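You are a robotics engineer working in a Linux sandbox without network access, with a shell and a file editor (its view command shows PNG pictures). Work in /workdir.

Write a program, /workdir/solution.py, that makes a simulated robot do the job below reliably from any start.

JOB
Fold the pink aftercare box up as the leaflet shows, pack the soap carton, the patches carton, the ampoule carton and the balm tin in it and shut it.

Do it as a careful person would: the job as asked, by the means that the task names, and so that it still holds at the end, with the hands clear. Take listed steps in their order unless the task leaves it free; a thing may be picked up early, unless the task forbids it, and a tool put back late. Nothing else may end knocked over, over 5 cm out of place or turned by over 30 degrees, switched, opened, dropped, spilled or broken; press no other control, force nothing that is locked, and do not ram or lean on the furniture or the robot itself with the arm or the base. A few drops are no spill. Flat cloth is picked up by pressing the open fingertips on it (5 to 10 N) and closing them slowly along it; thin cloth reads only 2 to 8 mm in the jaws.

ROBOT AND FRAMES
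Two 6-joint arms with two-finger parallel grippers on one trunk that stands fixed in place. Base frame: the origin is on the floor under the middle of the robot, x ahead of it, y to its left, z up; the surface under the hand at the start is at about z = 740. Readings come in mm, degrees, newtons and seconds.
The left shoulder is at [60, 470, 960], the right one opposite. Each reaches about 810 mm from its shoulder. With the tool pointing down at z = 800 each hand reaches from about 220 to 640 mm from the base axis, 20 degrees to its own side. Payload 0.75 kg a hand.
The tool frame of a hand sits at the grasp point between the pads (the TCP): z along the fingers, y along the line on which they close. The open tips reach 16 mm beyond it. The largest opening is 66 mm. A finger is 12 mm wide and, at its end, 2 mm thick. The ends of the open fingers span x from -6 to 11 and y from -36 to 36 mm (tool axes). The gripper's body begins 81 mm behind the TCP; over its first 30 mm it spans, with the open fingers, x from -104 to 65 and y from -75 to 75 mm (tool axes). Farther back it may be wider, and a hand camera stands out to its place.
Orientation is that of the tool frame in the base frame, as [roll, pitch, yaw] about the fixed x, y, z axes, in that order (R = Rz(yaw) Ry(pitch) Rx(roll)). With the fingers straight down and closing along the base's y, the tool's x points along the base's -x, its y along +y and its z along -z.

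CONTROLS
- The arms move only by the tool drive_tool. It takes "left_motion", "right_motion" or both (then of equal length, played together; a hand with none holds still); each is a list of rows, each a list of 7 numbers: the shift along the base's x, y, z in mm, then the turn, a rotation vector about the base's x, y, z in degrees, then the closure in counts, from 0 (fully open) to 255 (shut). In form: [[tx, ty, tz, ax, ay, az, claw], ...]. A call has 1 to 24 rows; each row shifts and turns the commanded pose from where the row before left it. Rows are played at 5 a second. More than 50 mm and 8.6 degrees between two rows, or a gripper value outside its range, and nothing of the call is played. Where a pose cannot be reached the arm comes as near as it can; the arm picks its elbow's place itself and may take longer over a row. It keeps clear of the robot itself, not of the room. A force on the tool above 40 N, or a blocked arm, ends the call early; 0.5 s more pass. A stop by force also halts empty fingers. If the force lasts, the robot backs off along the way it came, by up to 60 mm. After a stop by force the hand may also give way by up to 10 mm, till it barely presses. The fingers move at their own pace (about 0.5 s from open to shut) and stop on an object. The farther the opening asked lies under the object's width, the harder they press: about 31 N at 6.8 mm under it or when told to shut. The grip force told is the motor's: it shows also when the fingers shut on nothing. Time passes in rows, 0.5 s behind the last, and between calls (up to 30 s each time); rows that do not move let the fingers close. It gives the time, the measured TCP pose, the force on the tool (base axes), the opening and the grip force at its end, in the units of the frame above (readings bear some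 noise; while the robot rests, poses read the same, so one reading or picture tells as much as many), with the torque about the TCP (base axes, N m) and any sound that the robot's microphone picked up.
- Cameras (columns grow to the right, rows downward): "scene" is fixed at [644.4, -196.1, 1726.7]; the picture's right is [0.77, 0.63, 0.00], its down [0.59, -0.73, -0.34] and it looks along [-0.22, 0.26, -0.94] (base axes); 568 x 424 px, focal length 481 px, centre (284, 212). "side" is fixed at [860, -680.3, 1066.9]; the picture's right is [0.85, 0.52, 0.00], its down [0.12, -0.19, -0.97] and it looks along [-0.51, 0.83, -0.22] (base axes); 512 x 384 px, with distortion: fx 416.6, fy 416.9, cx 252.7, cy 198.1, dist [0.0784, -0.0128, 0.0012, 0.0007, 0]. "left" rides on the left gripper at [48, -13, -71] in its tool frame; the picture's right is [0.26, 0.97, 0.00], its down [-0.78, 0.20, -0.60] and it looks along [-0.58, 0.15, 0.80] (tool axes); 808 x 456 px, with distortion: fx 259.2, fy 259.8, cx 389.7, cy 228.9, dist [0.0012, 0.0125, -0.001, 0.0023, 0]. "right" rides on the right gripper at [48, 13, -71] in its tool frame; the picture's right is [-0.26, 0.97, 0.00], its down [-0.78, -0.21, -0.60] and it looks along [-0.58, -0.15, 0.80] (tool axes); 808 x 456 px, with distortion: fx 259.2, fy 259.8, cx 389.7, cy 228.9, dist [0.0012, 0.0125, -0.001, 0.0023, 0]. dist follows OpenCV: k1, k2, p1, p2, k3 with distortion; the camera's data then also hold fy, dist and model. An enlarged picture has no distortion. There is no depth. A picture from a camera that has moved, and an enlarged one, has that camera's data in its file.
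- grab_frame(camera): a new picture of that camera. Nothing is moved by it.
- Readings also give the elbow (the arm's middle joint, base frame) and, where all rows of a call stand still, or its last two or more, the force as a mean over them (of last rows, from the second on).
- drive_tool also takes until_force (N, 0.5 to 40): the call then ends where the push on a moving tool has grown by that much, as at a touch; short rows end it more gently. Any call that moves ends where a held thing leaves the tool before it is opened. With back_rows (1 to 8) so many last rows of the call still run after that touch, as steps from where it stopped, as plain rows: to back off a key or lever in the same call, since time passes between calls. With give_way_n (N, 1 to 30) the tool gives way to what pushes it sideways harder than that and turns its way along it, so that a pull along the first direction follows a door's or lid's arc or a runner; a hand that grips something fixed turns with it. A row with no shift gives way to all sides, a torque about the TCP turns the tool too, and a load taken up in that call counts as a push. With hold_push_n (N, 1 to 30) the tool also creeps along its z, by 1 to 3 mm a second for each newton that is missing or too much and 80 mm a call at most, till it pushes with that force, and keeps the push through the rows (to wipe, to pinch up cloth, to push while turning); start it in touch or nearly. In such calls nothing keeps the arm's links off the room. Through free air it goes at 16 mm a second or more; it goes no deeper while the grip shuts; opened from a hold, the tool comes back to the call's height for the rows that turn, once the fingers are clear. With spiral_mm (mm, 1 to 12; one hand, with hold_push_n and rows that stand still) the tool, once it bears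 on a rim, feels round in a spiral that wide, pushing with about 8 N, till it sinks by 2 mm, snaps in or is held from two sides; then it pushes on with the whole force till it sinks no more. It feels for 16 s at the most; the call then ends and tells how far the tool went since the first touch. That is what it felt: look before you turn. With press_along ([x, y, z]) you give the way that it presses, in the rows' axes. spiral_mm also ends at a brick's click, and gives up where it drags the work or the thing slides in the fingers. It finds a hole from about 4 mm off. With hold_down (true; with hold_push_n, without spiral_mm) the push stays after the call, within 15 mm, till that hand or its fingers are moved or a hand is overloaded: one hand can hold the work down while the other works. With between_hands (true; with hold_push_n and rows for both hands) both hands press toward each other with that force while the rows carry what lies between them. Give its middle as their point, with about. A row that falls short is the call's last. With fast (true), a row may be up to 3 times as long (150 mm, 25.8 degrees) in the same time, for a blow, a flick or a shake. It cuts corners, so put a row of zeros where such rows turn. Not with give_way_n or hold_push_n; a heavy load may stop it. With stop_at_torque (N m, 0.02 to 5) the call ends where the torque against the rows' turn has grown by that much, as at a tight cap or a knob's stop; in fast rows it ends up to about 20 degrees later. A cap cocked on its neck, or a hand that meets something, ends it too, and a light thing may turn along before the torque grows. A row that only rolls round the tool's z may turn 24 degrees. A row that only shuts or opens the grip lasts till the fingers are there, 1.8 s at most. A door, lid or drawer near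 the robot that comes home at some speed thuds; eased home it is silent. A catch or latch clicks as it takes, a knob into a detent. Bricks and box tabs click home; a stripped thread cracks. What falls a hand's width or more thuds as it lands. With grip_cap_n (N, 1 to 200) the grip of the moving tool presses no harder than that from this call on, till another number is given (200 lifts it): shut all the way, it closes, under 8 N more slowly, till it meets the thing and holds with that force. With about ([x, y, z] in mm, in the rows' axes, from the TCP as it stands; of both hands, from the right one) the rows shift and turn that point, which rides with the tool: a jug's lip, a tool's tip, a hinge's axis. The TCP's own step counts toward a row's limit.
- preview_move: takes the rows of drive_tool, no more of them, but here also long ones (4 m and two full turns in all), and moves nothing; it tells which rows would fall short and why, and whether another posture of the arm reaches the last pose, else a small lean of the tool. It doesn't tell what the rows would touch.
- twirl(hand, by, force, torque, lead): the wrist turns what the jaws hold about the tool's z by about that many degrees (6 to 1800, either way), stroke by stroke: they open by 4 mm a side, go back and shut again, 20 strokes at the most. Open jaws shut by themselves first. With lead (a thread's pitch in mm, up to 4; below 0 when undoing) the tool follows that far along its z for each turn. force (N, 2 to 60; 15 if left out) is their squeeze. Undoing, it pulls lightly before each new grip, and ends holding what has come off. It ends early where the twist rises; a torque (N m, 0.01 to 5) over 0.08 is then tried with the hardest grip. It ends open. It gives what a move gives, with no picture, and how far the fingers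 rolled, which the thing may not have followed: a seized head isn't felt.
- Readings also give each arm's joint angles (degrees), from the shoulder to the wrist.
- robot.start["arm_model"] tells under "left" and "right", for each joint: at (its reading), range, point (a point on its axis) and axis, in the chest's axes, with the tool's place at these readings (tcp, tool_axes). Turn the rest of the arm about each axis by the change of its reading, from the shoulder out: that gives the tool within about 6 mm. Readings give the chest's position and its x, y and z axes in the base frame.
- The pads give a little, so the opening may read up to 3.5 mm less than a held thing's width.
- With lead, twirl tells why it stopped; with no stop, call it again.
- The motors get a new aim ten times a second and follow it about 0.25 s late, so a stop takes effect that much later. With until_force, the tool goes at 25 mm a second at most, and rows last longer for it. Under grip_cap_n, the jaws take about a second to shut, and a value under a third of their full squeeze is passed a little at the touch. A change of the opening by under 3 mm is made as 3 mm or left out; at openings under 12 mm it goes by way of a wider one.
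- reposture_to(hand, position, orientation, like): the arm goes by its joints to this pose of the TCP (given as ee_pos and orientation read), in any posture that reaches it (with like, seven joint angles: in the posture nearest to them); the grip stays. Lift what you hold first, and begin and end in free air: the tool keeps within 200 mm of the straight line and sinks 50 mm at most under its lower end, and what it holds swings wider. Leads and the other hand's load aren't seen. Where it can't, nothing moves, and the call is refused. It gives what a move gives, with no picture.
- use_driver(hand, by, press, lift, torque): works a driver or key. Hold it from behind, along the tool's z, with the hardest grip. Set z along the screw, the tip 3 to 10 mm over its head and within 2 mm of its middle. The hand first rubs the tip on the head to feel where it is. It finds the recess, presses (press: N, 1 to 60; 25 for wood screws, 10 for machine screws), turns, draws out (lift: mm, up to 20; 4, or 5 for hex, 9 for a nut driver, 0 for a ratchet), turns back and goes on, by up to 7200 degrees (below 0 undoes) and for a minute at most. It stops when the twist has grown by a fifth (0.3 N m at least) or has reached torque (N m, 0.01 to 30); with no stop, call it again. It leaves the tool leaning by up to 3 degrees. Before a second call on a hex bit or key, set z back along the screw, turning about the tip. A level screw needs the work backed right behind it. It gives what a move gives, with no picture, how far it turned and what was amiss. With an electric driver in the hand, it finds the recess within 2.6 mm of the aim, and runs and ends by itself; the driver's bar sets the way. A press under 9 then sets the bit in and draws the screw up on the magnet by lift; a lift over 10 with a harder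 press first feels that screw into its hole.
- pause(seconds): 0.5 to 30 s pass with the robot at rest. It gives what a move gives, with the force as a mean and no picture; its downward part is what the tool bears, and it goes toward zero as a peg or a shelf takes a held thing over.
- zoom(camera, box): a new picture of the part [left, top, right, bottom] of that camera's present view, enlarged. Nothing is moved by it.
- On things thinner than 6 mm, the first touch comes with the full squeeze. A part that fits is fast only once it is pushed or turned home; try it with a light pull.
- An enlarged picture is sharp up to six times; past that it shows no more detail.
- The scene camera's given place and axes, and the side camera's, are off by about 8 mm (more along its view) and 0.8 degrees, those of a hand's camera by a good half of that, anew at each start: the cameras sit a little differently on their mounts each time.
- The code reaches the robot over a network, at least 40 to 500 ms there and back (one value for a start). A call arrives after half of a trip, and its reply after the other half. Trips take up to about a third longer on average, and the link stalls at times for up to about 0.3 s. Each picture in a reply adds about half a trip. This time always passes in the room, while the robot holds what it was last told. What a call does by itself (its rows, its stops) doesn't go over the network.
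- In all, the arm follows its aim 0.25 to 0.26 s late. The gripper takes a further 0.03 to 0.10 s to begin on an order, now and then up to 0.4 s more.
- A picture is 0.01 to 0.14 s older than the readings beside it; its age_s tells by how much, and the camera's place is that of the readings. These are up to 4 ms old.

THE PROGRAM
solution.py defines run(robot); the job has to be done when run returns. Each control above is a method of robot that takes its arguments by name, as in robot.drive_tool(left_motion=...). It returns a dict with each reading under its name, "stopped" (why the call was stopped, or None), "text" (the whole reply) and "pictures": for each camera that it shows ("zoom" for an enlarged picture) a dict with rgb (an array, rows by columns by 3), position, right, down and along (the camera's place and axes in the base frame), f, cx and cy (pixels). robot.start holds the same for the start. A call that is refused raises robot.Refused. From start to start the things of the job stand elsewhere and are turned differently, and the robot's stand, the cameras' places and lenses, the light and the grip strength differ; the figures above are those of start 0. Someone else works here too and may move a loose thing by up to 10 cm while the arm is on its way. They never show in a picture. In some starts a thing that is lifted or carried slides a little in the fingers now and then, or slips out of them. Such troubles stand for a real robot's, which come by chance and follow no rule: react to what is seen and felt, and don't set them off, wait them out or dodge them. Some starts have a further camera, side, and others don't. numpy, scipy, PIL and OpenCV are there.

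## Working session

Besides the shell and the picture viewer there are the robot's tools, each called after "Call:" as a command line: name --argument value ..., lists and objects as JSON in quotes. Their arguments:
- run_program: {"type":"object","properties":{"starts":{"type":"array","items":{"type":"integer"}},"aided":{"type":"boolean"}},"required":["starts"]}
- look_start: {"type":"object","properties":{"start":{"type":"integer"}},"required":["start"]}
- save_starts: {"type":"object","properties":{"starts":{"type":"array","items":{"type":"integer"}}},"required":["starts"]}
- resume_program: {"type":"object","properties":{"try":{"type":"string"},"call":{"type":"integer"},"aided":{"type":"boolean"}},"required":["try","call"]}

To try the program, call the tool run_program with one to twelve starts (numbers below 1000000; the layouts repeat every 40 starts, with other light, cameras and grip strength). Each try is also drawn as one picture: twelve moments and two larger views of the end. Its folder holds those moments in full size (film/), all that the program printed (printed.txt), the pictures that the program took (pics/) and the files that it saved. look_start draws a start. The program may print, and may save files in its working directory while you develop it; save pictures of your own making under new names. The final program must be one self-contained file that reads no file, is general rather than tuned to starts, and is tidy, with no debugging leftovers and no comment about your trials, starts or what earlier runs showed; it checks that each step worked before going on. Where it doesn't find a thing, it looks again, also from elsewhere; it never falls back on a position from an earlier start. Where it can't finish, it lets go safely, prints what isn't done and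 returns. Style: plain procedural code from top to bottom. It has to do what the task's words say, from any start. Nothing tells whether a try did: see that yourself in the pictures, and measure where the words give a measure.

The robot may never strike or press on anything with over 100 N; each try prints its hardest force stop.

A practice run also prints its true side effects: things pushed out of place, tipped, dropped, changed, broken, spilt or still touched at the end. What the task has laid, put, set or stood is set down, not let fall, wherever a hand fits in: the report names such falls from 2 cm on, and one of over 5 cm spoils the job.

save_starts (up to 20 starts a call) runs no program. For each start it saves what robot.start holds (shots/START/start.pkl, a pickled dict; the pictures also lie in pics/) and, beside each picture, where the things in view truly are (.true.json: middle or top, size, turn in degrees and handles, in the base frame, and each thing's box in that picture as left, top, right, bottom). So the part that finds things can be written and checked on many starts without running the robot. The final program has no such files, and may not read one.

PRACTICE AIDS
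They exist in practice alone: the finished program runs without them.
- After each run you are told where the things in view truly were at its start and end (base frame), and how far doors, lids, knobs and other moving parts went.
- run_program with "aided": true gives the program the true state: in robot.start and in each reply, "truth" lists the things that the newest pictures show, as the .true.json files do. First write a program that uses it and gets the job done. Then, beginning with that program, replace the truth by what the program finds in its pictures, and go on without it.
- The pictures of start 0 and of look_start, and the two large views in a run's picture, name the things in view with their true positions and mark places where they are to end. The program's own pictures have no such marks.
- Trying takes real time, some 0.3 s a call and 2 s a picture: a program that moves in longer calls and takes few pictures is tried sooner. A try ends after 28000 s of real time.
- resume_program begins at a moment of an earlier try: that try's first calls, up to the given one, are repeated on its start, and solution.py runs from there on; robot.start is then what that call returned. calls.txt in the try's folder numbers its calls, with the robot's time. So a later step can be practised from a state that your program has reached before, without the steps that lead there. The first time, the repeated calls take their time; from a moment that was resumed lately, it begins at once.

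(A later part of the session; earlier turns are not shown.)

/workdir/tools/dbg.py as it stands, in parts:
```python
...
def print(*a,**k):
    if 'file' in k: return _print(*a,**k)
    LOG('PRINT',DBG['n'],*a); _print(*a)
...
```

Call:
run_program --starts '[6,0,3,11,17,22]' --aided true

```text
start 6: the program ran to its end; ended at 582 s after 316 calls; force stops 0; side effects: care box is still touched; care box inner is still touched; picture: runs/057_start6/film.png
truly, at the start (base frame, mm): pink aftercare box middle [324.0, 99.0, 741.0], turned -21.0 degrees; soap carton middle [466.0, -103.0, 758.0], turned -33.0 degrees; pink aftercare box inside top [325.0, 100.0, 743.0], turned -21.0 degrees; patches carton middle [610.0, -66.0, 757.0], turned -33.0 degrees; ampoule carton middle [526.0, -11.0, 757.0], turned -33.0 degrees; balm tin middle [549.0, -158.0, 757.0], turned -33.0 degrees; pink aftercare box back wall middle [357.0, 185.0, 741.0], turned to -0.0 degrees (shut 90.0, open 0.0); pink aftercare box left side middle [219.0, 139.0, 741.0], turned to -0.0 degrees (shut 90.0, open 0.0); pink aftercare box right side middle [429.0, 58.0, 741.0], turned to -0.0 degrees (shut 90.0, open 0.0); pink aftercare box left back ear middle [252.0, 224.0, 741.0], turned to 0.0 degrees (shut 90.0, open 0.0); pink aftercare box front wall middle [291.0, 12.0, 741.0], turned to -0.0 degrees (shut 90.0, open 0.0); pink aftercare box right back ear middle [461.0, 144.0, 741.0], turned to 0.0 degrees (shut 90.0, open 0.0); pink aftercare box lid middle [388.0, 266.0, 741.0], turned to -0.0 degrees (shut 90.0, open 0.0); pink aftercare box right front ear middle [395.0, -28.0, 741.0], turned to -0.0 degrees (shut 90.0, open 0.0); pink aftercare box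 wall top middle [280.0, -14.0, 741.0], turned to -0.0 degrees (shut 90.0, open 0.0); pink aftercare box left front ear middle [186.0, 53.0, 741.0], turned to -0.0 degrees (shut 90.0, open 0.0)
truly, at the end (base frame, mm): pink aftercare box middle [378.0, 101.0, 741.0], turned -34.0 degrees; soap carton middle [466.0, -103.0, 758.0], turned -33.0 degrees; pink aftercare box inside top [379.0, 102.0, 743.0], turned -34.0 degrees; patches carton middle [610.0, -66.0, 757.0], turned -33.0 degrees; ampoule carton middle [526.0, -11.0, 757.0], turned -33.0 degrees; balm tin middle [549.0, -158.0, 757.0], turned -33.0 degrees; pink aftercare box inner wall middle [360.0, 73.0, 801.0], turned to 33.4 degrees (shut 90.0, open 0.0); pink aftercare box left back ear middle [350.0, 229.0, 766.0], turned to -8.3 degrees (shut 90.0, open 0.0); pink aftercare box wall top middle [344.0, 50.0, 795.0], turned to 45.5 degrees (shut 90.0, open 0.0); pink aftercare box left side middle [303.0, 151.0, 767.0], turned to 80.3 degrees (shut 90.0, open 0.0); pink aftercare box front wall middle [342.0, 46.0, 767.0], turned to 92.9 degrees (shut 90.0, open 0.0); pink aftercare box back wall middle [429.0, 178.0, 742.0], turned to 0.2 degrees (shut 90.0, open 0.0); pink aftercare box right front ear middle [400.0, 20.0, 771.0], turned to 105.9 degrees (shut 90.0, open 0.0); pink aftercare box left front ear middle [295.0, 90.0, 771.0], turned to 105.9 degrees (shut 90.0, open 0.0); pink aftercare box right side middle [454.0, 51.0, 767.0], turned to 80.3 degrees (shut 90.0, open 0.0); pink aftercare box left lid wing middle [395.0, 309.0, 742.0], turned to 1.2 degrees (shut 90.0, open 0.0)
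truly, parts that move: pink aftercare box back wall turns from 90 (shut) to 0 (open) degrees: -0 at the start, -0.2 to 0.2 on the way, 0.2 at the end; pink aftercare box left side turns from 90 (shut) to 0 (open) degrees: -0 at the start, -0 to 144 on the way, 80.3 at the end; pink aftercare box right side turns from 90 (shut) to 0 (open) degrees: -0 at the start, -0 to 143.8 on the way, 80.3 at the end; pink aftercare box left back ear turns from 90 (shut) to 0 (open) degrees: 0 at the start, -21.4 to 0 on the way, -8.3 at the end; pink aftercare box front wall turns from 90 (shut) to 0 (open) degrees: -0 at the start, -0.1 to 93 on the way, 92.9 at the end; pink aftercare box right back ear turns from 90 (shut) to 0 (open) degrees: 0 at the start, -20.9 to 1.1 on the way, -7.9 at the end; pink aftercare box lid turns from 90 (shut) to 0 (open) degrees: -0 at the start, -0.1 to 0.2 on the way, -0.1 at the end; pink aftercare box right front ear turns from 90 (shut) to 0 (open) degrees: -0 at the start, -21 to 135.4 on the way, 105.9 at the end

start 0: the program ran to its end; ended at 182 s after 96 calls; force stops 1, the hardest at 40 N; side effects: care box left side is still touched; picture: runs/057_start0/film.png
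truly, at the start (base frame, mm): pink aftercare box middle [360.0, 153.0, 741.0], turned -32.0 degrees; soap carton middle [454.0, -73.0, 758.0], turned -62.0 degrees; pink aftercare box inside top [361.0, 155.0, 743.0], turned -32.0 degrees; patches carton middle [599.0, -109.0, 757.0], turned -62.0 degrees; ampoule carton middle [551.0, -21.0, 757.0], turned -62.0 degrees; balm tin middle [502.0, -161.0, 757.0], turned -62.0 degrees; pink aftercare box inner wall middle [282.0, 26.0, 741.0], turned to -0.0 degrees (shut 90.0, open 0.0); pink aftercare box right front ear middle [407.0, 16.0, 741.0], turned to -0.0 degrees (shut 90.0, open 0.0); pink aftercare box wall top middle [297.0, 50.0, 741.0], turned to -0.0 degrees (shut 90.0, open 0.0); pink aftercare box front wall middle [312.0, 75.0, 741.0], turned to -0.0 degrees (shut 90.0, open 0.0); aftercare board middle [527.0, -91.0, 744.0], turned -62.0 degrees; pink aftercare box left front ear middle [216.0, 134.0, 741.0], turned to -0.0 degrees (shut 90.0, open 0.0); pink aftercare box left side middle [265.0, 212.0, 741.0], turned to -0.0 degrees (shut 90.0, open 0.0); pink aftercare box right side middle [456.0, 94.0, 741.0], turned to -0.0 degrees (shut 90.0, open 0.0); pink aftercare box left back ear middle [313.0, 290.0, 741.0], turned to 0.0 degrees (shut 90.0, open 0.0); pink aftercare box back wall middle [409.0, 232.0, 741.0], turned to -0.0 degrees (shut 90.0, open 0.0)
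truly, at the end (base frame, mm): pink aftercare box middle [387.0, 169.0, 742.0], turned -32.0 degrees; soap carton middle [454.0, -73.0, 758.0], turned -62.0 degrees; pink aftercare box inside top [388.0, 171.0, 743.0], turned -32.0 degrees; patches carton middle [599.0, -109.0, 757.0], turned -62.0 degrees; ampoule carton middle [551.0, -21.0, 757.0], turned -62.0 degrees; balm tin middle [502.0, -161.0, 757.0], turned -62.0 degrees; pink aftercare box left side middle [320.0, 211.0, 766.0], turned to 107.1 degrees (shut 90.0, open 0.0); pink aftercare box left back ear middle [368.0, 289.0, 766.0], turned to -0.0 degrees (shut 90.0, open 0.0); pink aftercare box back wall middle [436.0, 248.0, 741.0], turned to 0.2 degrees (shut 90.0, open 0.0); pink aftercare box left front ear middle [271.0, 132.0, 767.0], turned to 0.0 degrees (shut 90.0, open 0.0); pink aftercare box front wall middle [339.0, 91.0, 742.0], turned to 0.3 degrees (shut 90.0, open 0.0); pink aftercare box left lid wing middle [397.0, 377.0, 742.0], turned to 1.4 degrees (shut 90.0, open 0.0); pink aftercare box lid middle [481.0, 322.0, 742.0], turned to -0.0 degrees (shut 90.0, open 0.0); pink aftercare box wall top middle [324.0, 66.0, 743.0], turned to 0.2 degrees (shut 90.0, open 0.0); pink aftercare box right side middle [483.0, 110.0, 742.0], turned to 0.2 degrees (shut 90.0, open 0.0); pink aftercare box right back ear middle [531.0, 189.0, 742.0], turned to 0.5 degrees (shut 90.0, open 0.0)
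truly, parts that move: pink aftercare box inner wall turns from 90 (shut) to 0 (open) degrees: -0 at the start, -0.1 to -0 on the way, -0.1 at the end; pink aftercare box right front ear turns from 90 (shut) to 0 (open) degrees: -0 at the start, -0 to -0 on the way, 0 at the end; pink aftercare box wall top turns from 90 (shut) to 0 (open) degrees: -0 at the start, -0 to 0.3 on the way, 0.2 at the end; pink aftercare box front wall turns from 90 (shut) to 0 (open) degrees: -0 at the start, -0 to 0.4 on the way, 0.3 at the end; pink aftercare box left front ear turns from 90 (shut) to 0 (open) degrees: -0 at the start, -0 to -0 on the way, 0 at the end; pink aftercare box left side turns from 90 (shut) to 0 (open) degrees: -0 at the start, -0 to 115.5 on the way, 107.1 at the end; pink aftercare box right side turns from 90 (shut) to 0 (open) degrees: -0 at the start, -0 to 0.2 on the way, 0.2 at the end; pink aftercare box left back ear turns from 90 (shut) to 0 (open) degrees: 0 at the start, 0 to 0 on the way, -0 at the end

start 3: the program ran to its end; ended at 683 s after 341 calls; force stops 0; side effects: care box is still touched; care box inner is still touched; care box left side is still touched; picture: runs/057_start3/film.png
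truly, at the start (base frame, mm): pink aftercare box middle [300.0, 139.0, 741.0], turned -65.0 degrees; soap carton middle [444.0, -77.0, 758.0], turned -57.0 degrees; pink aftercare box inside top [301.0, 140.0, 743.0], turned -65.0 degrees; patches carton middle [591.0, -102.0, 757.0], turned -57.0 degrees; ampoule carton middle [537.0, -18.0, 757.0], turned -57.0 degrees; balm tin middle [498.0, -161.0, 757.0], turned -57.0 degrees; pink aftercare box back wall middle [384.0, 178.0, 741.0], turned to -0.0 degrees (shut 90.0, open 0.0); pink aftercare box right side middle [346.0, 37.0, 741.0], turned to -0.0 degrees (shut 90.0, open 0.0); pink aftercare box right back ear middle [430.0, 76.0, 741.0], turned to 0.0 degrees (shut 90.0, open 0.0); pink aftercare box front wall middle [216.0, 101.0, 741.0], turned to -0.0 degrees (shut 90.0, open 0.0); pink aftercare box right front ear middle [262.0, -1.0, 741.0], turned to -0.0 degrees (shut 90.0, open 0.0); pink aftercare box wall top middle [189.0, 89.0, 741.0], turned to -0.0 degrees (shut 90.0, open 0.0); pink aftercare box left side middle [253.0, 241.0, 741.0], turned to -0.0 degrees (shut 90.0, open 0.0); pink aftercare box lid middle [463.0, 214.0, 741.0], turned to -0.0 degrees (shut 90.0, open 0.0); pink aftercare box left back ear middle [336.0, 279.0, 741.0], turned to 0.0 degrees (shut 90.0, open 0.0); pink aftercare box right lid wing middle [507.0, 123.0, 741.0], turned to 0.0 degrees (shut 90.0, open 0.0)
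truly, at the end (base frame, mm): pink aftercare box middle [377.0, 93.0, 741.0], turned -34.0 degrees; soap carton middle [444.0, -77.0, 758.0], turned -57.0 degrees; pink aftercare box inside top [378.0, 95.0, 743.0], turned -34.0 degrees; patches carton middle [591.0, -102.0, 757.0], turned -57.0 degrees; ampoule carton middle [537.0, -18.0, 757.0], turned -57.0 degrees; balm tin middle [498.0, -162.0, 757.0], turned -57.0 degrees; pink aftercare box inner wall middle [352.0, 57.0, 799.0], turned to 15.6 degrees (shut 90.0, open 0.0); pink aftercare box left back ear middle [349.0, 223.0, 766.0], turned to -11.3 degrees (shut 90.0, open 0.0); pink aftercare box wall top middle [337.0, 34.0, 793.0], turned to 75.1 degrees (shut 90.0, open 0.0); pink aftercare box left side middle [302.0, 144.0, 767.0], turned to 81.1 degrees (shut 90.0, open 0.0); pink aftercare box back wall middle [429.0, 170.0, 742.0], turned to 0.1 degrees (shut 90.0, open 0.0); pink aftercare box front wall middle [337.0, 35.0, 767.0], turned to 80.4 degrees (shut 90.0, open 0.0); pink aftercare box right front ear middle [396.0, 12.0, 770.0], turned to 101.5 degrees (shut 90.0, open 0.0); pink aftercare box left front ear middle [295.0, 84.0, 771.0], turned to 108.3 degrees (shut 90.0, open 0.0); pink aftercare box right side middle [451.0, 43.0, 767.0], turned to 82.8 degrees (shut 90.0, open 0.0); pink aftercare box left lid wing middle [396.0, 301.0, 742.0], turned to 1.2 degrees (shut 90.0, open 0.0)
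truly, parts that move: pink aftercare box back wall turns from 90 (shut) to 0 (open) degrees: -0 at the start, -0.4 to 0.1 on the way, 0.1 at the end; pink aftercare box right side turns from 90 (shut) to 0 (open) degrees: -0 at the start, -0 to 145.9 on the way, 82.8 at the end; pink aftercare box right back ear turns from 90 (shut) to 0 (open) degrees: 0 at the start, -27 to 1.2 on the way, -12.1 at the end; pink aftercare box front wall turns from 90 (shut) to 0 (open) degrees: -0 at the start, -0.5 to 81.5 on the way, 80.4 at the end; pink aftercare box right front ear turns from 90 (shut) to 0 (open) degrees: -0 at the start, -27.1 to 135.8 on the way, 101.5 at the end; pink aftercare box wall top turns from 90 (shut) to 0 (open) degrees: -0 at the start, -0 to 76.3 on the way, 75.1 at the end; pink aftercare box left side turns from 90 (shut) to 0 (open) degrees: -0 at the start, -0 to 145.8 on the way, 81.1 at the end; pink aftercare box lid turns from 90 (shut) to 0 (open) degrees: -0 at the start, -0.1 to 0.3 on the way, -0 at the end

start 11: the program ran to its end; ended at 611 s after 311 calls; force stops 1, the hardest at 46 N; side effects: care box is still touched; care box left front ear is still touched; picture: runs/057_start11/film.png
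truly, at the start (base frame, mm): pink aftercare box middle [328.0, 122.0, 741.0], turned -19.0 degrees; soap carton middle [445.0, -97.0, 758.0], turned -42.0 degrees; pink aftercare box inside top [328.0, 124.0, 743.0], turned -19.0 degrees; patches carton middle [593.0, -82.0, 757.0], turned -42.0 degrees; ampoule carton middle [519.0, -15.0, 757.0], turned -42.0 degrees; balm tin middle [519.0, -164.0, 757.0], turned -42.0 degrees; aftercare board middle [519.0, -90.0, 744.0], turned -42.0 degrees; pink aftercare box right front ear middle [404.0, -1.0, 741.0], turned to -0.0 degrees (shut 90.0, open 0.0); pink aftercare box inner wall middle [280.0, -19.0, 741.0], turned to -0.0 degrees (shut 90.0, open 0.0); pink aftercare box front wall middle [298.0, 35.0, 741.0], turned to -0.0 degrees (shut 90.0, open 0.0); pink aftercare box back wall middle [357.0, 210.0, 741.0], turned to -0.0 degrees (shut 90.0, open 0.0); pink aftercare box right side middle [434.0, 86.0, 741.0], turned to -0.0 degrees (shut 90.0, open 0.0); pink aftercare box wall top middle [289.0, 8.0, 741.0], turned to -0.0 degrees (shut 90.0, open 0.0); pink aftercare box left side middle [222.0, 158.0, 741.0], turned to -0.0 degrees (shut 90.0, open 0.0); pink aftercare box right back ear middle [463.0, 173.0, 741.0], turned to 0.0 degrees (shut 90.0, open 0.0); pink aftercare box left front ear middle [192.0, 71.0, 741.0], turned to -0.0 degrees (shut 90.0, open 0.0)
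truly, at the end (base frame, mm): pink aftercare box middle [401.0, 113.0, 741.0], turned -37.0 degrees; soap carton middle [445.0, -97.0, 758.0], turned -42.0 degrees; pink aftercare box inside top [402.0, 114.0, 743.0], turned -37.0 degrees; patches carton middle [593.0, -82.0, 757.0], turned -42.0 degrees; ampoule carton middle [519.0, -16.0, 757.0], turned -42.0 degrees; balm tin middle [520.0, -164.0, 757.0], turned -42.0 degrees; pink aftercare box left front ear middle [298.0, 85.0, 766.0], turned to 43.7 degrees (shut 90.0, open 0.0); pink aftercare box back wall middle [457.0, 186.0, 742.0], turned to 0.0 degrees (shut 90.0, open 0.0); pink aftercare box left back ear middle [387.0, 239.0, 767.0], turned to -5.9 degrees (shut 90.0, open 0.0); pink aftercare box left side middle [333.0, 164.0, 767.0], turned to 92.8 degrees (shut 90.0, open 0.0); pink aftercare box front wall middle [345.0, 39.0, 741.0], turned to -0.0 degrees (shut 90.0, open 0.0); pink aftercare box wall top middle [327.0, 16.0, 742.0], turned to 0.4 degrees (shut 90.0, open 0.0); pink aftercare box inner wall middle [310.0, -6.0, 742.0], turned to 0.1 degrees (shut 90.0, open 0.0); pink aftercare box right side middle [473.0, 58.0, 767.0], turned to 81.2 degrees (shut 90.0, open 0.0); pink aftercare box right back ear middle [533.0, 126.0, 766.0], turned to -12.4 degrees (shut 90.0, open 0.0); pink aftercare box lid middle [510.0, 255.0, 742.0], turned to -0.0 degrees (shut 90.0, open 0.0)
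truly, parts that move: pink aftercare box right front ear turns from 90 (shut) to 0 (open) degrees: -0 at the start, -28 to 139.2 on the way, 81.1 at the end; pink aftercare box inner wall turns from 90 (shut) to 0 (open) degrees: -0 at the start, -0.1 to 0.1 on the way, 0.1 at the end; pink aftercare box front wall turns from 90 (shut) to 0 (open) degrees: -0 at the start, -1.6 to 0.1 on the way, -0 at the end; pink aftercare box back wall turns from 90 (shut) to 0 (open) degrees: -0 at the start, -0 to 0.4 on the way, 0 at the end; pink aftercare box right side turns from 90 (shut) to 0 (open) degrees: -0 at the start, -0 to 146.9 on the way, 81.2 at the end; pink aftercare box wall top turns from 90 (shut) to 0 (open) degrees: -0 at the start, -0 to 1.1 on the way, 0.4 at the end; pink aftercare box left side turns from 90 (shut) to 0 (open) degrees: -0 at the start, -0 to 142.5 on the way, 92.8 at the end; pink aftercare box right back ear turns from 90 (shut) to 0 (open) degrees: 0 at the start, -28 to 1.1 on the way, -12.4 at the end

start 17: the program ran to its end; ended at 657 s after 316 calls; force stops 0; side effects: care box is still touched; care box inner is still touched; care box left side is still touched; picture: runs/057_start17/film.png
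truly, at the start (base frame, mm): pink aftercare box middle [360.0, 121.0, 741.0], turned -67.0 degrees; soap carton middle [450.0, -100.0, 758.0], turned -43.0 degrees; pink aftercare box inside top [362.0, 122.0, 743.0], turned -67.0 degrees; patches carton middle [598.0, -88.0, 757.0], turned -43.0 degrees; ampoule carton middle [525.0, -19.0, 757.0], turned -43.0 degrees; balm tin middle [523.0, -168.0, 757.0], turned -43.0 degrees; pink aftercare box right front ear middle [318.0, -18.0, 741.0], turned to -0.0 degrees (shut 90.0, open 0.0); pink aftercare box front wall middle [275.0, 85.0, 741.0], turned to -0.0 degrees (shut 90.0, open 0.0); pink aftercare box wall top middle [248.0, 74.0, 741.0], turned to -0.0 degrees (shut 90.0, open 0.0); pink aftercare box inner wall middle [222.0, 63.0, 741.0], turned to -0.0 degrees (shut 90.0, open 0.0); pink aftercare box right side middle [403.0, 18.0, 741.0], turned to -0.0 degrees (shut 90.0, open 0.0); pink aftercare box left front ear middle [231.0, 189.0, 741.0], turned to -0.0 degrees (shut 90.0, open 0.0); pink aftercare box left side middle [317.0, 224.0, 741.0], turned to -0.0 degrees (shut 90.0, open 0.0); aftercare board middle [524.0, -94.0, 744.0], turned -43.0 degrees; pink aftercare box back wall middle [445.0, 157.0, 741.0], turned to -0.0 degrees (shut 90.0, open 0.0); pink aftercare box right back ear middle [488.0, 53.0, 741.0], turned to 0.0 degrees (shut 90.0, open 0.0)
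truly, at the end (base frame, mm): pink aftercare box middle [384.0, 99.0, 741.0], turned -34.0 degrees; soap carton middle [450.0, -100.0, 758.0], turned -43.0 degrees; pink aftercare box inside top [385.0, 100.0, 743.0], turned -34.0 degrees; patches carton middle [598.0, -88.0, 757.0], turned -43.0 degrees; ampoule carton middle [525.0, -19.0, 757.0], turned -43.0 degrees; balm tin middle [523.0, -168.0, 757.0], turned -43.0 degrees; pink aftercare box inner wall middle [363.0, 68.0, 793.0], turned to 64.4 degrees (shut 90.0, open 0.0); pink aftercare box left back ear middle [356.0, 228.0, 766.0], turned to -10.2 degrees (shut 90.0, open 0.0); pink aftercare box wall top middle [349.0, 46.0, 795.0], turned to 34.7 degrees (shut 90.0, open 0.0); pink aftercare box left side middle [309.0, 149.0, 767.0], turned to 81.6 degrees (shut 90.0, open 0.0); pink aftercare box front wall middle [347.0, 44.0, 767.0], turned to 91.5 degrees (shut 90.0, open 0.0); pink aftercare box back wall middle [435.0, 175.0, 741.0], turned to 0.1 degrees (shut 90.0, open 0.0); pink aftercare box right front ear middle [402.0, 15.0, 771.0], turned to 97.7 degrees (shut 90.0, open 0.0); pink aftercare box left front ear middle [300.0, 84.0, 771.0], turned to 97.5 degrees (shut 90.0, open 0.0); pink aftercare box right side middle [459.0, 49.0, 767.0], turned to 81.7 degrees (shut 90.0, open 0.0); pink aftercare box left lid wing middle [401.0, 306.0, 742.0], turned to 1.2 degrees (shut 90.0, open 0.0)
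truly, parts that move: pink aftercare box right front ear turns from 90 (shut) to 0 (open) degrees: -0 at the start, -27.9 to 135.1 on the way, 97.7 at the end; pink aftercare box front wall turns from 90 (shut) to 0 (open) degrees: -0 at the start, -0.1 to 92 on the way, 91.5 at the end; pink aftercare box wall top turns from 90 (shut) to 0 (open) degrees: -0 at the start, -0 to 36.7 on the way, 34.7 at the end; pink aftercare box inner wall turns from 90 (shut) to 0 (open) degrees: -0 at the start, -0 to 64.4 on the way, 64.4 at the end; pink aftercare box right side turns from 90 (shut) to 0 (open) degrees: -0 at the start, -0 to 146.6 on the way, 81.7 at the end; pink aftercare box left front ear turns from 90 (shut) to 0 (open) degrees: -0 at the start, -23.9 to 135 on the way, 97.5 at the end; pink aftercare box left side turns from 90 (shut) to 0 (open) degrees: -0 at the start, -0 to 144.8 on the way, 81.6 at the end; pink aftercare box back wall turns from 90 (shut) to 0 (open) degrees: -0 at the start, -0.6 to 0.1 on the way, 0.1 at the end

start 22: the program ran to its end; ended at 692 s after 379 calls; force stops 0; side effects: none; picture: runs/057_start22/film.png
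truly, at the start (base frame, mm): pink aftercare box middle [315.0, 140.0, 741.0], turned -63.0 degrees; soap carton middle [481.0, -87.0, 758.0], turned -51.0 degrees; pink aftercare box inside top [316.0, 140.0, 743.0], turned -63.0 degrees; patches carton middle [629.0, -96.0, 757.0], turned -51.0 degrees; ampoule carton middle [566.0, -18.0, 757.0], turned -51.0 degrees; balm tin middle [543.0, -165.0, 757.0], turned -51.0 degrees; pink aftercare box back wall middle [397.0, 182.0, 741.0], turned to -0.0 degrees (shut 90.0, open 0.0); pink aftercare box left side middle [263.0, 239.0, 741.0], turned to -0.0 degrees (shut 90.0, open 0.0); pink aftercare box front wall middle [233.0, 97.0, 741.0], turned to -0.0 degrees (shut 90.0, open 0.0); pink aftercare box right side middle [366.0, 40.0, 741.0], turned to -0.0 degrees (shut 90.0, open 0.0); pink aftercare box left back ear middle [345.0, 281.0, 741.0], turned to 0.0 degrees (shut 90.0, open 0.0); pink aftercare box wall top middle [207.0, 84.0, 741.0], turned to -0.0 degrees (shut 90.0, open 0.0); pink aftercare box right back ear middle [448.0, 82.0, 741.0], turned to 0.0 degrees (shut 90.0, open 0.0); pink aftercare box right front ear middle [284.0, -2.0, 741.0], turned to -0.0 degrees (shut 90.0, open 0.0); pink aftercare box left front ear middle [181.0, 196.0, 741.0], turned to -0.0 degrees (shut 90.0, open 0.0); pink aftercare box inner wall middle [182.0, 71.0, 741.0], turned to -0.0 degrees (shut 90.0, open 0.0)
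truly, at the end (base frame, mm): pink aftercare box middle [387.0, 101.0, 742.0], turned -31.0 degrees; soap carton middle [481.0, -87.0, 758.0], turned -51.0 degrees; pink aftercare box inside top [388.0, 103.0, 743.0], turned -31.0 degrees; patches carton middle [629.0, -96.0, 757.0], turned -51.0 degrees; ampoule carton middle [566.0, -18.0, 757.0], turned -51.0 degrees; balm tin middle [543.0, -165.0, 757.0], turned -51.0 degrees; pink aftercare box wall top middle [354.0, 47.0, 794.0], turned to 70.0 degrees (shut 90.0, open 0.0); pink aftercare box left side middle [312.0, 146.0, 767.0], turned to 88.3 degrees (shut 90.0, open 0.0); pink aftercare box left back ear middle [355.0, 227.0, 767.0], turned to -9.9 degrees (shut 90.0, open 0.0); pink aftercare box front wall middle [352.0, 44.0, 767.0], turned to 89.5 degrees (shut 90.0, open 0.0); pink aftercare box inner wall middle [357.0, 51.0, 770.0], turned to 105.5 degrees (shut 90.0, open 0.0); pink aftercare box right front ear middle [404.0, 17.0, 768.0], turned to 89.6 degrees (shut 90.0, open 0.0); pink aftercare box left front ear middle [305.0, 77.0, 768.0], turned to 89.6 degrees (shut 90.0, open 0.0); pink aftercare box back wall middle [435.0, 180.0, 742.0], turned to -0.0 degrees (shut 90.0, open 0.0); pink aftercare box right side middle [462.0, 56.0, 767.0], turned to 88.4 degrees (shut 90.0, open 0.0); pink aftercare box left lid wing middle [395.0, 309.0, 742.0], turned to 0.2 degrees (shut 90.0, open 0.0)
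truly, parts that move: pink aftercare box back wall turns from 90 (shut) to 0 (open) degrees: -0 at the start, -0.1 to 0.1 on the way, -0 at the end; pink aftercare box left side turns from 90 (shut) to 0 (open) degrees: -0 at the start, -0 to 144.7 on the way, 88.3 at the end; pink aftercare box front wall turns from 90 (shut) to 0 (open) degrees: -0 at the start, -0.5 to 93.5 on the way, 89.5 at the end; pink aftercare box right side turns from 90 (shut) to 0 (open) degrees: -0 at the start, -0 to 145.4 on the way, 88.4 at the end; pink aftercare box left back ear turns from 90 (shut) to 0 (open) degrees: 0 at the start, -23.7 to 0 on the way, -9.9 at the end; pink aftercare box wall top turns from 90 (shut) to 0 (open) degrees: -0 at the start, -0 to 79.8 on the way, 70 at the end; pink aftercare box right back ear turns from 90 (shut) to 0 (open) degrees: 0 at the start, -25.3 to 1.3 on the way, -10.5 at the end; pink aftercare box right front ear turns from 90 (shut) to 0 (open) degrees: -0 at the start, -25.3 to 139.7 on the way, 89.6 at the end
```

```bash
cd /workdir; for s in 6 3 17 22; do echo "== $s"; sed -n '/STEP 4/,$p' runs/057_start$s/log.txt | grep -v "^STEP" | sed -E 's/ (l|r)be-?[0-9]+//g; s/nudge [0-9.]+//; s/\.0//g' | cut -c1-130; done
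```

```text
== 6
 look 248 slide_blank l   105/10/1.1 [368, 116, -42] err [-5, 1, -0]  lbe=-1(-8) rbe=-0(-8)
   slide_blank 253 ->  
 look 256 arrange l   112/10/1.2 [365, 104, -37] err [-4, 1, 0]  rbe=-0(-8)
 look 259 slide_blank l   105/10/1.3 [365, 104, -37] err [-4, 1, 0]  rbe=-0(-8)
   slide_blank 264 ->  
 look 267 arrange l   111/10/1.2 [366, 103, -35] err [-3, 0, 0]  rbe=-0(-8)
 look 271 loosen_inner_wall l   95/0.93/0.7 [369, 104, -35] err [0, 1, -0]  lbe=-1(-8) rbe=-0(-8)
   catch_edge 279 inner wall 8 -> False 
 look 282 loosen_inner_wall l   99/0.94/0.8 [372, 105, -34] err [-0, -0, -1]  lbe=-1(-8) rbe=-0(-8)
   ~ catch_edge 290 iw17 wt34 rfe78 lfe79 rs80 ls80 [372, 105, -33, 0]
   catch_edge 292 inner wall 8 -> True 
 look 295 pin l   153/0.92/0.9 [369, 104, -34] err [-4, -2, -1]  lbe=-1(-8) rbe=-0(-8)
 look 300 front_b r   153/0.96/0.8 [378, 105, -33] err [0, 4, 1]  lbe=-1(-8) wt=9(15) iw=13(4)
   ~ rais 305 iw13 wt32 ls76 fw66 rfe83 lfe82 rs78 [378, 101, -34, 0]
   ~ rais 307 iw12 wt31 ls76 fw86 rfe89 lfe89 rs78 [378, 101, -34, 0]
   ~ rais 309 iw20 wt33 ls78 fw92 rfe99 lfe98 rs78 [378, 101, -34, 0]
   ~ rais 314 iw29 wt46 ls80 fw93 rfe105 lfe106 rs80 [378, 101, -34, 0]
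TROUBLE 315 the right hand meets resistance
   ~ trouble 316 iw33 wt46 ls80 fw93 rfe106 lfe106 rs80 [378, 101, -34, 0]
GAVE UP
== 3
 look 285 slide_blank l   108/10/1.2 [378, 111, -42] err [8, 9, 1]  lbe=-0(-11) rbe=-0(-12)
   slide_blank 290 ->  
 look 293 arrange l   112/0.99/1 [374, 101, -35] err [8, 9, 1]  rbe=-0(-12)
 look 297 loosen_inner_wall l   82/0.94/1 [372, 104, -34] err [6, 12, 2]  lbe=-0(-11) rbe=-0(-12)
   catch_edge 305 inner wall 8 -> False 
 look 308 loosen_inner_wall l   83/0.89/1 [375, 107, -33] err [7, 12, 2]  lbe=-0(-11) rbe=-0(-12)
   ~ catch_edge 316 iw17 wt36 rfe79 lfe77 rs82 ls82 [368, 95, -35, 0]
   catch_edge 318 inner wall 8 -> True 
 look 321 pin l   147/0.91/1 [377, 108, -33] err [8, 8, 1]  lbe=-0(-11) rbe=-0(-12)
 look 326 front_b r   113/0.97/0.8 [374, 91, -35] err [-3, -3, -1]  ls=83(77) lbe=-0(-11) wt=9(16) iw=13(3)
   ~ rais 331 iw15 ls77 wt43 fw58 rfe82 lfe80 rs80 [377, 93, -34, 0]
   ~ rais 333 iw16 ls77 wt69 fw62 rfe83 lfe81 rs80 [377, 93, -34, 0]
   ~ rais 335 iw16 ls78 wt72 fw74 rfe93 lfe97 rs80 [377, 93, -34, 0]
   ~ rais 338 iw16 wt75 ls81 fw80 rfe102 lfe108 rs83 [377, 93, -34, 0]
TROUBLE 340 the right hand meets resistance
   ~ trouble 341 iw16 wt75 ls81 fw80 rfe102 lfe108 rs83 [377, 93, -34, 0]
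GAVE UP
== 17
 look 282 loosen_inner_wall l   79/0.94/0.9 [374, 104, -34] err [-3, 1, 0]  lbe=-0(-10) rbe=0(-12)
   ~ catch_edge 290 iw17 wt34 lfe79 rfe79 ls82 rs81 [377, 103, -34, 0]
   catch_edge 292 inner wall 8 -> True 
 look 295 pin l   151/0.92/0.9 [376, 101, -34] err [-1, -3, 0]  lbe=-1(-10) rbe=0(-12)
 look 300 front_b r   131/0.96/0.8 [378, 94, -34] err [-5, -5, -0]  lbe=-1(-10) wt=9(14) iw=13(3)
   ~ rais 305 iw14 wt34 ls78 fw64 rfe83 lfe83 rs79 [383, 99, -34, 0]
   ~ rais 307 iw13 wt33 ls78 fw84 rfe88 lfe88 rs79 [383, 99, -34, 0]
   ~ rais 309 iw19 wt37 ls79 fw92 rfe99 lfe98 rs79 [384, 99, -34, 0]
   ~ rais 312 iw57 wt32 ls80 fw92 rfe98 lfe98 rs80 [384, 99, -34, 0]
TROUBLE 315 the right hand meets resistance
   ~ trouble 316 iw63 wt35 ls82 fw92 rfe98 lfe98 rs82 [384, 99, -34, 0]
GAVE UP
== 22
 look 264 slide_blank l   110/10/1.2 [374, 116, -41] err [-1, 5, 1]  lbe=-1(-9) rbe=0(-10)
   slide_blank 269 ->  
 look 272 arrange l   110/10/1.2 [370, 100, -36] err [-1, 4, 0]  rbe=0(-10)
 look 276 loosen_inner_wall l   90/0.92/0.9 [370, 105, -36] err [-1, 9, -0]  lbe=-1(-9) rbe=0(-10)
   catch_edge 284 inner wall 8 -> False 
 look 287 loosen_inner_wall l   100/0.93/1 [376, 104, -35] err [0, 7, 0]  lbe=-1(-9) rbe=0(-10)
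   catch_edge 295 inner wall 8 -> False 
 look 298 loosen_inner_wall l   93/0.90/0.9 [378, 107, -32] err [-1, 5, 1]  lbe=-1(-9) rbe=0(-10) iw=4(-1)
   ~ catch_edge 306 iw39 wt17 rfe81 lfe80 rs81 ls82 [379, 102, -33, 0]
   catch_edge 308 inner wall 8 -> True 
 look 311 pin l   152/0.92/0.9 [377, 105, -32] err [-2, 3, 1]  lbe=-1(-9) rbe=0(-10)
 look 316 front_b r   150/0.95/0.8 [382, 101, -33] err [-2, 3, 0]  lbe=-1(-10)
   ~ rais 321 iw31 wt17 ls78 fw69 rfe84 lfe84 rs80 [385, 98, -33, 0]
   ~ rais 323 iw31 wt17 ls78 fw87 rfe89 lfe89 rs80 [385, 98, -33, 0]
   ~ rais 325 iw38 wt26 ls78 fw93 rfe107 lfe105 rs80 [385, 98, -33, 0]
   ~ rais 327 iw39 wt37 ls79 fw93 rfe108 lfe106 rs80 [385, 98, -33, 0]
   ~ raise_front 332 iw40 wt49 ls82 fw93 rfe111 lfe111 rs82 [386, 99, -33, 0]
   raise_front 333 ->  
 look 336 front_b r   162/0.94/1.4 [384, 102, -33] err [-2, 3, 0]  lbe=-1(-10) fw=51(53) wt=30(25) iw=18(21)
   ~ roll 339 iw21 wt25 ls83 fw53 rfe82 lfe82 [386, 99, -33, 0]
   ~ roll 341 iw22 wt27 ls82 fw68 rfe85 lfe85 [386, 99, -33, 0]
   ~ roll 343 wt35 iw27 fw75 ls82 rfe87 lfe87 [386, 99, -33, 0]
   ~ roll 345 wt44 iw33 fw82 ls82 rfe88 lfe88 rs81 [386, 99, -33, 0]
   ~ roll 347 wt50 iw42 fw87 rfe92 ls82 lfe92 rs82 [386, 99, -33, 0]
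   ~ roll 349 wt59 iw55 fw91 rfe95 ls85 lfe95 rs85 [386, 99, -33, 0]
   ~ roll 351 wt70 iw60 fw91 rfe94 ls87 lfe94 rs87 [386, 99, -33, 0]
   ~ roll 353 iw66 wt76 fw88 rfe89 ls88 lfe89 rs88 [386, 99, -33, 0]
   ~ roll 355 iw75 fw88 wt78 rfe89 ls88 lfe89 rs88 [386, 99, -33, 0]
   ~ roll 357 iw86 fw89 wt80 rfe90 ls88 lfe90 rs88 [386, 99, -33, 0]
   ~ wrap 359 iw94 fw89 wt76 rfe90 ls88 lfe90 rs88 [386, 99, -33, 0]
   roll_front 359 ->  
   ~ press_tabs_home 365 iw106 fw90 wt70 rfe90 lfe90 ls88 rs88 [388, 98, -33, 0]
   ~ press_tabs_home 368 iw106 fw90 wt70 rfe90 lfe90 ls88 rs88 [388, 99, -33, 0]
   ~ press_tabs_home 371 iw105 fw90 wt71 rfe90 lfe90 ls88 rs88 [387, 102, -31, 0]
   press_tabs_home 373 ->  
 look 376 front_d r   100/0.93/1.6 [385, 102, -31] err [-2, 1, 0]  lbe=-1(-10) fw=91(90) wt=84(70) iw=96(106)
   ~ front_d 378 wt70 ls88 fw90 iw106 rfe90 lfe90 rs88 [387, 101, -31, 0]
END call 378 t 692
   ~ end 379 wt70 ls88 fw90 iw106 rfe90 lfe90 rs88 [387, 101, -31, 0]
```

```bash
cd /workdir; tail -6 runs/057_start0/log.txt | cut -c1-150; tail -6 runs/057_start0/trace.txt | cut -c1-150;  sed -n '/STEP 3/,$p' runs/057_start11/log.txt | cut -c1-150; tail -4 runs/057_start11/trace.txt | cut -c1-200; for s in 6 3 11 17 22; do grep -E "fold_flat" runs/057_start$s/log.txt | grep -oE "(ls|rs)=-?[0-9]+\(-?[0-9]+\)" | paste -sd' '; done
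```

```text
 look 85 fold_flat l   172/0.99/0.5 [383.0, 162.0, -32.0] err [-3.0, -8.0, 0.0] nudge 0.1 ls=42(42)
   ~ bend_panel 94 ls116 [386.0, 170.0, -32.0, 0.0]
  TEXT 95 ['stopped in row 2 (left hand): the force on the tool passed its limit at 40 N (the readings are from after the stop); the commanded']
TROUBLE 95 stopped in row 2 (left hand): the force on the tool passed its limit at 40 N (the readings are from after the stop); the commanded pose is 
   ~ trouble 96 ls106 [387.0, 169.0, -32.0, 0.0]
GAVE UP
89 bend_panel  l [-83.8, 35.5, 17.0] off [-1.2, 0.5, -1.6] F [-5.0, 0.0, 23.0] w 38.4/46 g 0.0
90 bend_panel  l [-83.5, 35.5, 16.9] off [-3.0, 0.5, 0.4] F [-12.0, 0.0, 27.0] w 38.4/40 g 0.0
91 bend_panel  l [-80.5, 35.2, 13.7] off [-2.5, 0.2, -0.5] F [-11.0, -0.0, 26.0] w 29.2/33 g 0.1
92 bend_panel  l [-78.6, 35.4, 11.8] off [-3.2, 0.4, 0.0] F [-12.0, 1.0, 27.0] w 24.0/26 g 0.0
93 bend_panel  l [-78.3, 35.4, 11.8] off [-2.9, 0.3, 0.0] F [-10.0, 1.0, 26.0] w 24.0/26 g 0.1 r [185.3, -408.7, 247.0] off [-0.6, -3.4, 3.0] F [2.0, 
95 end_pinch STOP l [-80.8, 35.0, 16.3] off [27.8, 0.0, -1.8] F [0.0, -0.0, 8.0] w 35.6/66 g 0.1
STEP 3 fold the front ears in call 250 t 481
 look 254 slide_blank l   108/0.99/1.2 [358.0, 161.0, -29.0] err [-5.0, -2.0, -0.0] nudge 0.1 lbe=-1(-6) rbe=0(-12)
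   slide_blank 259 ->  
 look 262 arrange l   112/1.00/1.3 [369.0, 115.0, -32.0] err [-4.0, -2.0, -0.0] nudge 0.0 lfe=-0(-6) rfe=-1(-12) lbe=-1(-6)
 look 265 slide_blank l   107/1.00/1.1 [368.0, 115.0, -32.0] err [-5.0, -2.0, -0.0] nudge 0.0 lfe=-0(-6) rfe=-1(-12) lbe=-1(-6)
   slide_blank 270 ->  
 look 273 arrange l   99/0.92/1.5 [372.0, 99.0, -33.0] err [-3.0, -3.0, -1.0] nudge 0.1 lfe=-0(-6) rfe=-1(-12) lbe=-1(-6)
 look 277 pin l   150/0.99/0.9 [370.0, 98.0, -33.0] err [-5.0, -4.0, -1.0] nudge 0.1 lfe=-0(-6) rfe=-1(-12) lbe=-1(-6) rbe=0(-12)
 look 282 fold_ear r   166/0.85/0.5 [382.0, 100.0, -33.0] err [-1.0, 4.0, 0.0] nudge 0.4 rfe=-11(-12) lbe=-1(-6) rbe=0(-12)
   ~ fold_ear 286 rfe139 rs84 lbe-6 ls84 rbe-12 [383.0, 96.0, -33.0, 0.0]
 look 290 fold_ear r   155/0.83/1.0 [384.0, 98.0, -33.0] err [1.0, 2.0, 0.0] nudge 0.3 rfe=81(81) lbe=-1(-6) rbe=0(-12)
 look 293 fold_ear r   227/0.86/0.5 [381.0, 99.0, -32.0] err [-2.0, 3.0, 1.0] nudge 0.1 lfe=-6(-6) lbe=-1(-6) rbe=0(-12)
   ~ fold_ear 297 lfe20 ls99 lbe-6 rs81 rbe-12 rfe81 [390.0, 104.0, -36.0, 0.0]
 look 301 fold_ear r   192/0.73/0.3 [394.0, 101.0, -29.0] err [-2.0, 3.0, 0.0] nudge 0.1 lfe=20(11) lbe=-1(-6) rbe=0(-12)
   ~ fold_ear 305 lfe75 lbe-6 ls92 rfe81 rs81 rbe-12 [401.0, 118.0, -40.0, 0.0]
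 look 309 fold_ear r   234/0.88/0.5 [397.0, 117.0, -37.0] err [-4.0, 5.0, -0.0] nudge 0.5 lfe=30(42) lbe=-1(-6) rbe=0(-12)
  TEXT 310 ['stopped in row 6 (right hand): the force on the tool passed its limit at 46 N (the readings are from after the stop); the commande']
TROUBLE 310 stopped in row 6 (right hand): the force on the tool passed its limit at 46 N (the readings are from after the stop); the commanded pose i
   ~ trouble 311 lfe44 lbe-6 ls93 rs81 rbe-12 [401.0, 113.0, -37.0, 0.0]
GAVE UP
306 fold_ear  r [-42.2, -91.2, 84.7] off [-1.3, 3.7, 0.0] F [0.0, -0.0, -4.0] w 29.9/30 g 0.1
307 travel  r [-55.7, -86.7, 125.5] off [-0.8, 3.3, 0.5] F [2.0, -11.0, -1.0] w 65.5/66 g 0.0
308 look  l [-14.7, 53.6, 3.6] off [5.7, 22.7, -0.7] F [0.0, 7.0, 24.0] w 0.0/0 g 1.3 r [-55.1, -86.9, 125.7] off [-0.2, 3.1, 0.7] F [2.0, -12.0, -0.0] w 65.5/66 g 0.0
310 fold_ear STOP r [-64.7, -103.5, 46.4] off [4.8, 4.9, 31.8] F [1.0, -5.0, 2.0] w 29.6/30 g 0.0
ls=2(0) ls=27(27) ls=41(42) ls=68(68) ls=83(83) ls=85(85) rs=0(0) rs=8(8) rs=29(29) rs=64(62) rs=85(84)
ls=1(0) ls=25(25) ls=25(25) ls=42(42) ls=68(68) ls=83(83) ls=86(87) rs=1(1) rs=4(3) rs=26(25) rs=47(47) rs=73(73) rs=86(86)
ls=1(0) ls=-3(25) ls=-7(25) ls=20(25) ls=82(40) ls=76(40) ls=39(40) ls=66(66) ls=84(83) ls=85(85) rs=0(0) rs=7(7) rs=27(27) rs=59(59) rs=77(77) rs=87(87)
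ls=1(0) ls=27(26) ls=27(26) ls=42(42) ls=68(68) ls=84(84) ls=86(86) rs=0(0) rs=3(3) rs=21(21) rs=38(40) rs=67(68) rs=87(86)
ls=1(0) ls=28(26) ls=42(42) ls=68(68) ls=83(84) ls=86(86) rs=0(0) rs=8(7) rs=29(28) rs=45(48) rs=74(73) rs=86(86)
```

```bash
cd /workdir; cat > tools/contact.py <<'E'
import sys,re,numpy as np
d='/workdir/runs/'+sys.argv[1]
tr={}
for l in open(d+'/trace.txt'):
    m=re.search(r' r (\[.*?\]) off (\[.*?\]) F (\[.*?\]) w ([\d.]+)/(\d+) g ([\d.]+)',l)
    if m: tr[int(l.split()[0])]=[np.array(eval(m.group(i))) for i in (1,2,3)]+[float(m.group(4)),float(m.group(6))]
s=lambda a:np.array([np.cos(np.radians(a)),np.sin(np.radians(a))])
for l in open(d+'/log.txt'):
    m=re.match(r'\s+~ (rais|roll|wrap)\w* (\d+)',l)
    if not m: continue
    n=int(m.group(2)); A={k:float(v) for k,v in re.findall(r' ([a-z]+)(-?\d+)',l)}; fw,wt,iw=(A.get(k,0) for k in('fw','wt','iw')); T=fw+wt+iw
    if n-1 not in tr: continue
    p,off,F,w,g=tr[n-1]; f=-1 if m.group(1)=='rais' else 1
    ln=np.interp(T,(80,150),(24,16)) if f<0 else np.interp(T,(130,200,255),(16,7,2))
    tip=p[1:]+f*w/2*s(ln); c=np.array([-66.5,1.2])+51.2*s(180-fw)+6.8*s(180-fw-wt)
    print(n,m.group(1),f'fw{fw:.0f} wt{wt:.0f} iw{iw:.0f} T{T:.0f} ear{A.get("rfe",0):.0f} tip',tip.round(0),'r %.0f gap %.1f'%((tip-c)@s(180-T),(tip-c)@s(270-T)-1.25),'off',off[1:],'F',F[1:],'w',w,g)
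E
for s in 22 6 17; do python3 tools/contact.py 057_start$s; echo; done; awk '$1>=358 && $1<=373' runs/057_start22/trace.txt | cut -c1-210
```

```text
321 rais fw69 wt17 iw31 T117 ear84 tip [-74.  80.] r 27 gap -0.2 off [1.4 0.3] F [-12.   3.] w 50.5 0.4
323 rais fw87 wt17 iw31 T135 ear89 tip [-54.  74.] r 20 gap -0.5 off [2.6 1.6] F [-13.   3.] w 50.2 0.1
325 rais fw93 wt26 iw38 T157 ear107 tip [-44.  66.] r 19 gap -0.2 off [3.2 4.8] F [-14.   6.] w 50.5 0.3
327 rais fw93 wt37 iw39 T169 ear108 tip [-41.  62.] r 19 gap -0.1 off [ 2.2 12. ] F [-18.  13.] w 51.2 2.4
332 rais fw93 wt49 iw40 T182 ear111 tip [-38.  58.] r 20 gap 0.9 off [ 4.5 23.2] F [-9. 23.] w 51.5 2.5
339 roll fw53 wt25 iw21 T99 ear82 tip [-98.  86.] r 37 gap 3.4 off [ 1.4 -2.2] F [-7.  0.] w 66.0 0.0
341 roll fw68 wt27 iw22 T117 ear85 tip [-76.  86.] r 31 gap 4.2 off [ 1.3 -1.7] F [-9.  1.] w 66.0 0.1
343 roll fw75 wt35 iw27 T137 ear87 tip [-58.  81.] r 31 gap 2.8 off [ 2.  -1.1] F [-8.  3.] w 66.0 0.0
345 roll fw82 wt44 iw33 T159 ear88 tip [-44.  71.] r 29 gap 2.7 off [2.5 0. ] F [-9.  3.] w 66.0 0.0
347 roll fw87 wt50 iw42 T179 ear92 tip [-36.  60.] r 29 gap 1.2 off [2.3 2.3] F [-9.  4.] w 66.0 0.1
349 roll fw91 wt59 iw55 T205 ear95 tip [-33.  45.] r 28 gap 0.2 off [1.3 0.2] F [-10.   6.] w 44.6 0.4
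351 roll fw91 wt70 iw60 T221 ear94 tip [-34.  35.] r 32 gap 0.4 off [ 0.3 -1. ] F [-12.   6.] w 41.6 0.5
353 roll fw88 wt76 iw66 T230 ear89 tip [-38.  26.] r 37 gap -0.6 off [ 0.1 -1.5] F [-12.   4.] w 34.6 1.4
355 roll fw88 wt78 iw75 T241 ear89 tip [-43.  22.] r 37 gap -0.6 off [0.1 0.1] F [-10.   4.] w 27.4 1.5
357 roll fw89 wt80 iw86 T255 ear90 tip [-50.  16.] r 39 gap -0.9 off [-0.   0.5] F [-14.   5.] w 19.5 2.7
359 wrap fw89 wt76 iw94 T259 ear90 tip [-53.  15.] r 40 gap -1.4 off [ 1.6 -0.6] F [-3. -1.] w 16.2 8.7

305 rais fw66 wt32 iw13 T111 ear83 tip [-77.  80.] r 26 gap -0.9 off [-2.   0.1] F [-12.   3.] w 50.0 0.9
307 rais fw86 wt31 iw12 T129 ear89 tip [-54.  74.] r 21 gap -1.4 off [-0.2  2.3] F [-12.   3.] w 49.7 0.9
309 rais fw92 wt33 iw20 T145 ear99 tip [-45.  69.] r 19 gap -0.6 off [-0.9  8.5] F [-18.  10.] w 50.5 1.8
314 rais fw93 wt46 iw29 T168 ear105 tip [-40.  63.] r 20 gap 0.6 off [ 3.3 21.4] F [-22.  20.] w 51.0 3.0

305 rais fw64 wt34 iw14 T112 ear83 tip [-77.  82.] r 30 gap -0.9 off [-1.8  2.4] F [-10.   2.] w 50.3 0.7
307 rais fw84 wt33 iw13 T130 ear88 tip [-54.  76.] r 23 gap -1.3 off [-0.2  5.2] F [-10.   4.] w 49.9 0.0
309 rais fw92 wt37 iw19 T148 ear99 tip [-45.  69.] r 19 gap 0.1 off [-0.3 10.4] F [-15.  11.] w 50.7 1.1
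312 rais fw92 wt32 iw57 T181 ear98 tip [-41.  61.] r 19 gap 1.8 off [-0.3 17.7] F [-24.  20.] w 51.9 5.3

358 roll_front  r [8.5, -61.4, 14.4] off [0.5, 1.6, -0.6] F [-1.0, -3.0, -1.0] w 16.2/9 g 8.7
360 unpin  l [-52.5, 48.3, 6.0] off [0.9, 0.0, 1.5] F [-1.0, 0.0, -4.0] w 0.0/0 g 9.9
361 rise  l [-51.6, 50.0, 96.0] off [1.7, 1.7, 1.1] F [-1.0, 0.0, -5.0] w 0.0/0 g 9.5
362 press_tabs_home  l [-68.9, -62.3, 66.5] off [-0.8, 0.2, -1.5] F [2.0, -0.0, 2.0] w 0.0/0 g 9.6
363 press_tabs_home  l [-67.4, -63.2, 56.9] off [0.6, -0.7, 2.9] F [2.0, 0.0, 27.0] w 0.0/0 g 9.5
364 press_tabs_home  l [-67.5, -63.2, 56.9] off [0.5, -0.6, 2.8] F [2.0, 0.0, 29.0] w 0.0/0 g 9.1 r [10.0, -62.7, 14.6] off [2.1, 0.4, -0.4] F [0.0, 7.0, -1.0] w 11.6/9 g 8.9
366 press_tabs_home  r [10.1, -62.6, 14.6] off [2.2, 0.4, -0.5] F [-0.0, 14.0, 2.0] w 11.9/9 g 5.0
367 press_tabs_home  l [-67.5, -63.1, 56.9] off [0.5, -0.5, 2.9] F [-0.0, 2.0, 31.0] w 0.0/0 g 10.1 r [10.0, -62.5, 14.6] off [2.1, 0.5, -0.5] F [0.0, 13.0, 1.0] w 11.6/9 g 5.0
369 press_tabs_home  r [9.9, -57.2, 20.2] off [2.0, 5.5, 4.9] F [-1.0, 12.0, -2.0] w 40.3/40 g 0.1
370 press_tabs_home  l [-67.6, -62.7, 56.8] off [0.4, -0.2, 2.8] F [-2.0, 1.0, 32.0] w 0.0/0 g 9.7 r [9.9, -57.2, 20.2] off [2.0, 5.5, 4.9] F [-0.0, 12.0, -3.0] w 40.3/40 g 0.1
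372 press_tabs_home  l [-111.0, 29.4, 115.5] off [-0.8, -0.5, 0.5] F [6.0, -2.0, -2.0] w 0.0/0 g 9.2
373 rise  r [9.8, -61.8, 89.3] off [1.9, 1.3, -1.4] F [1.0, -0.0, -3.0] w 40.3/40 g 0.1
```

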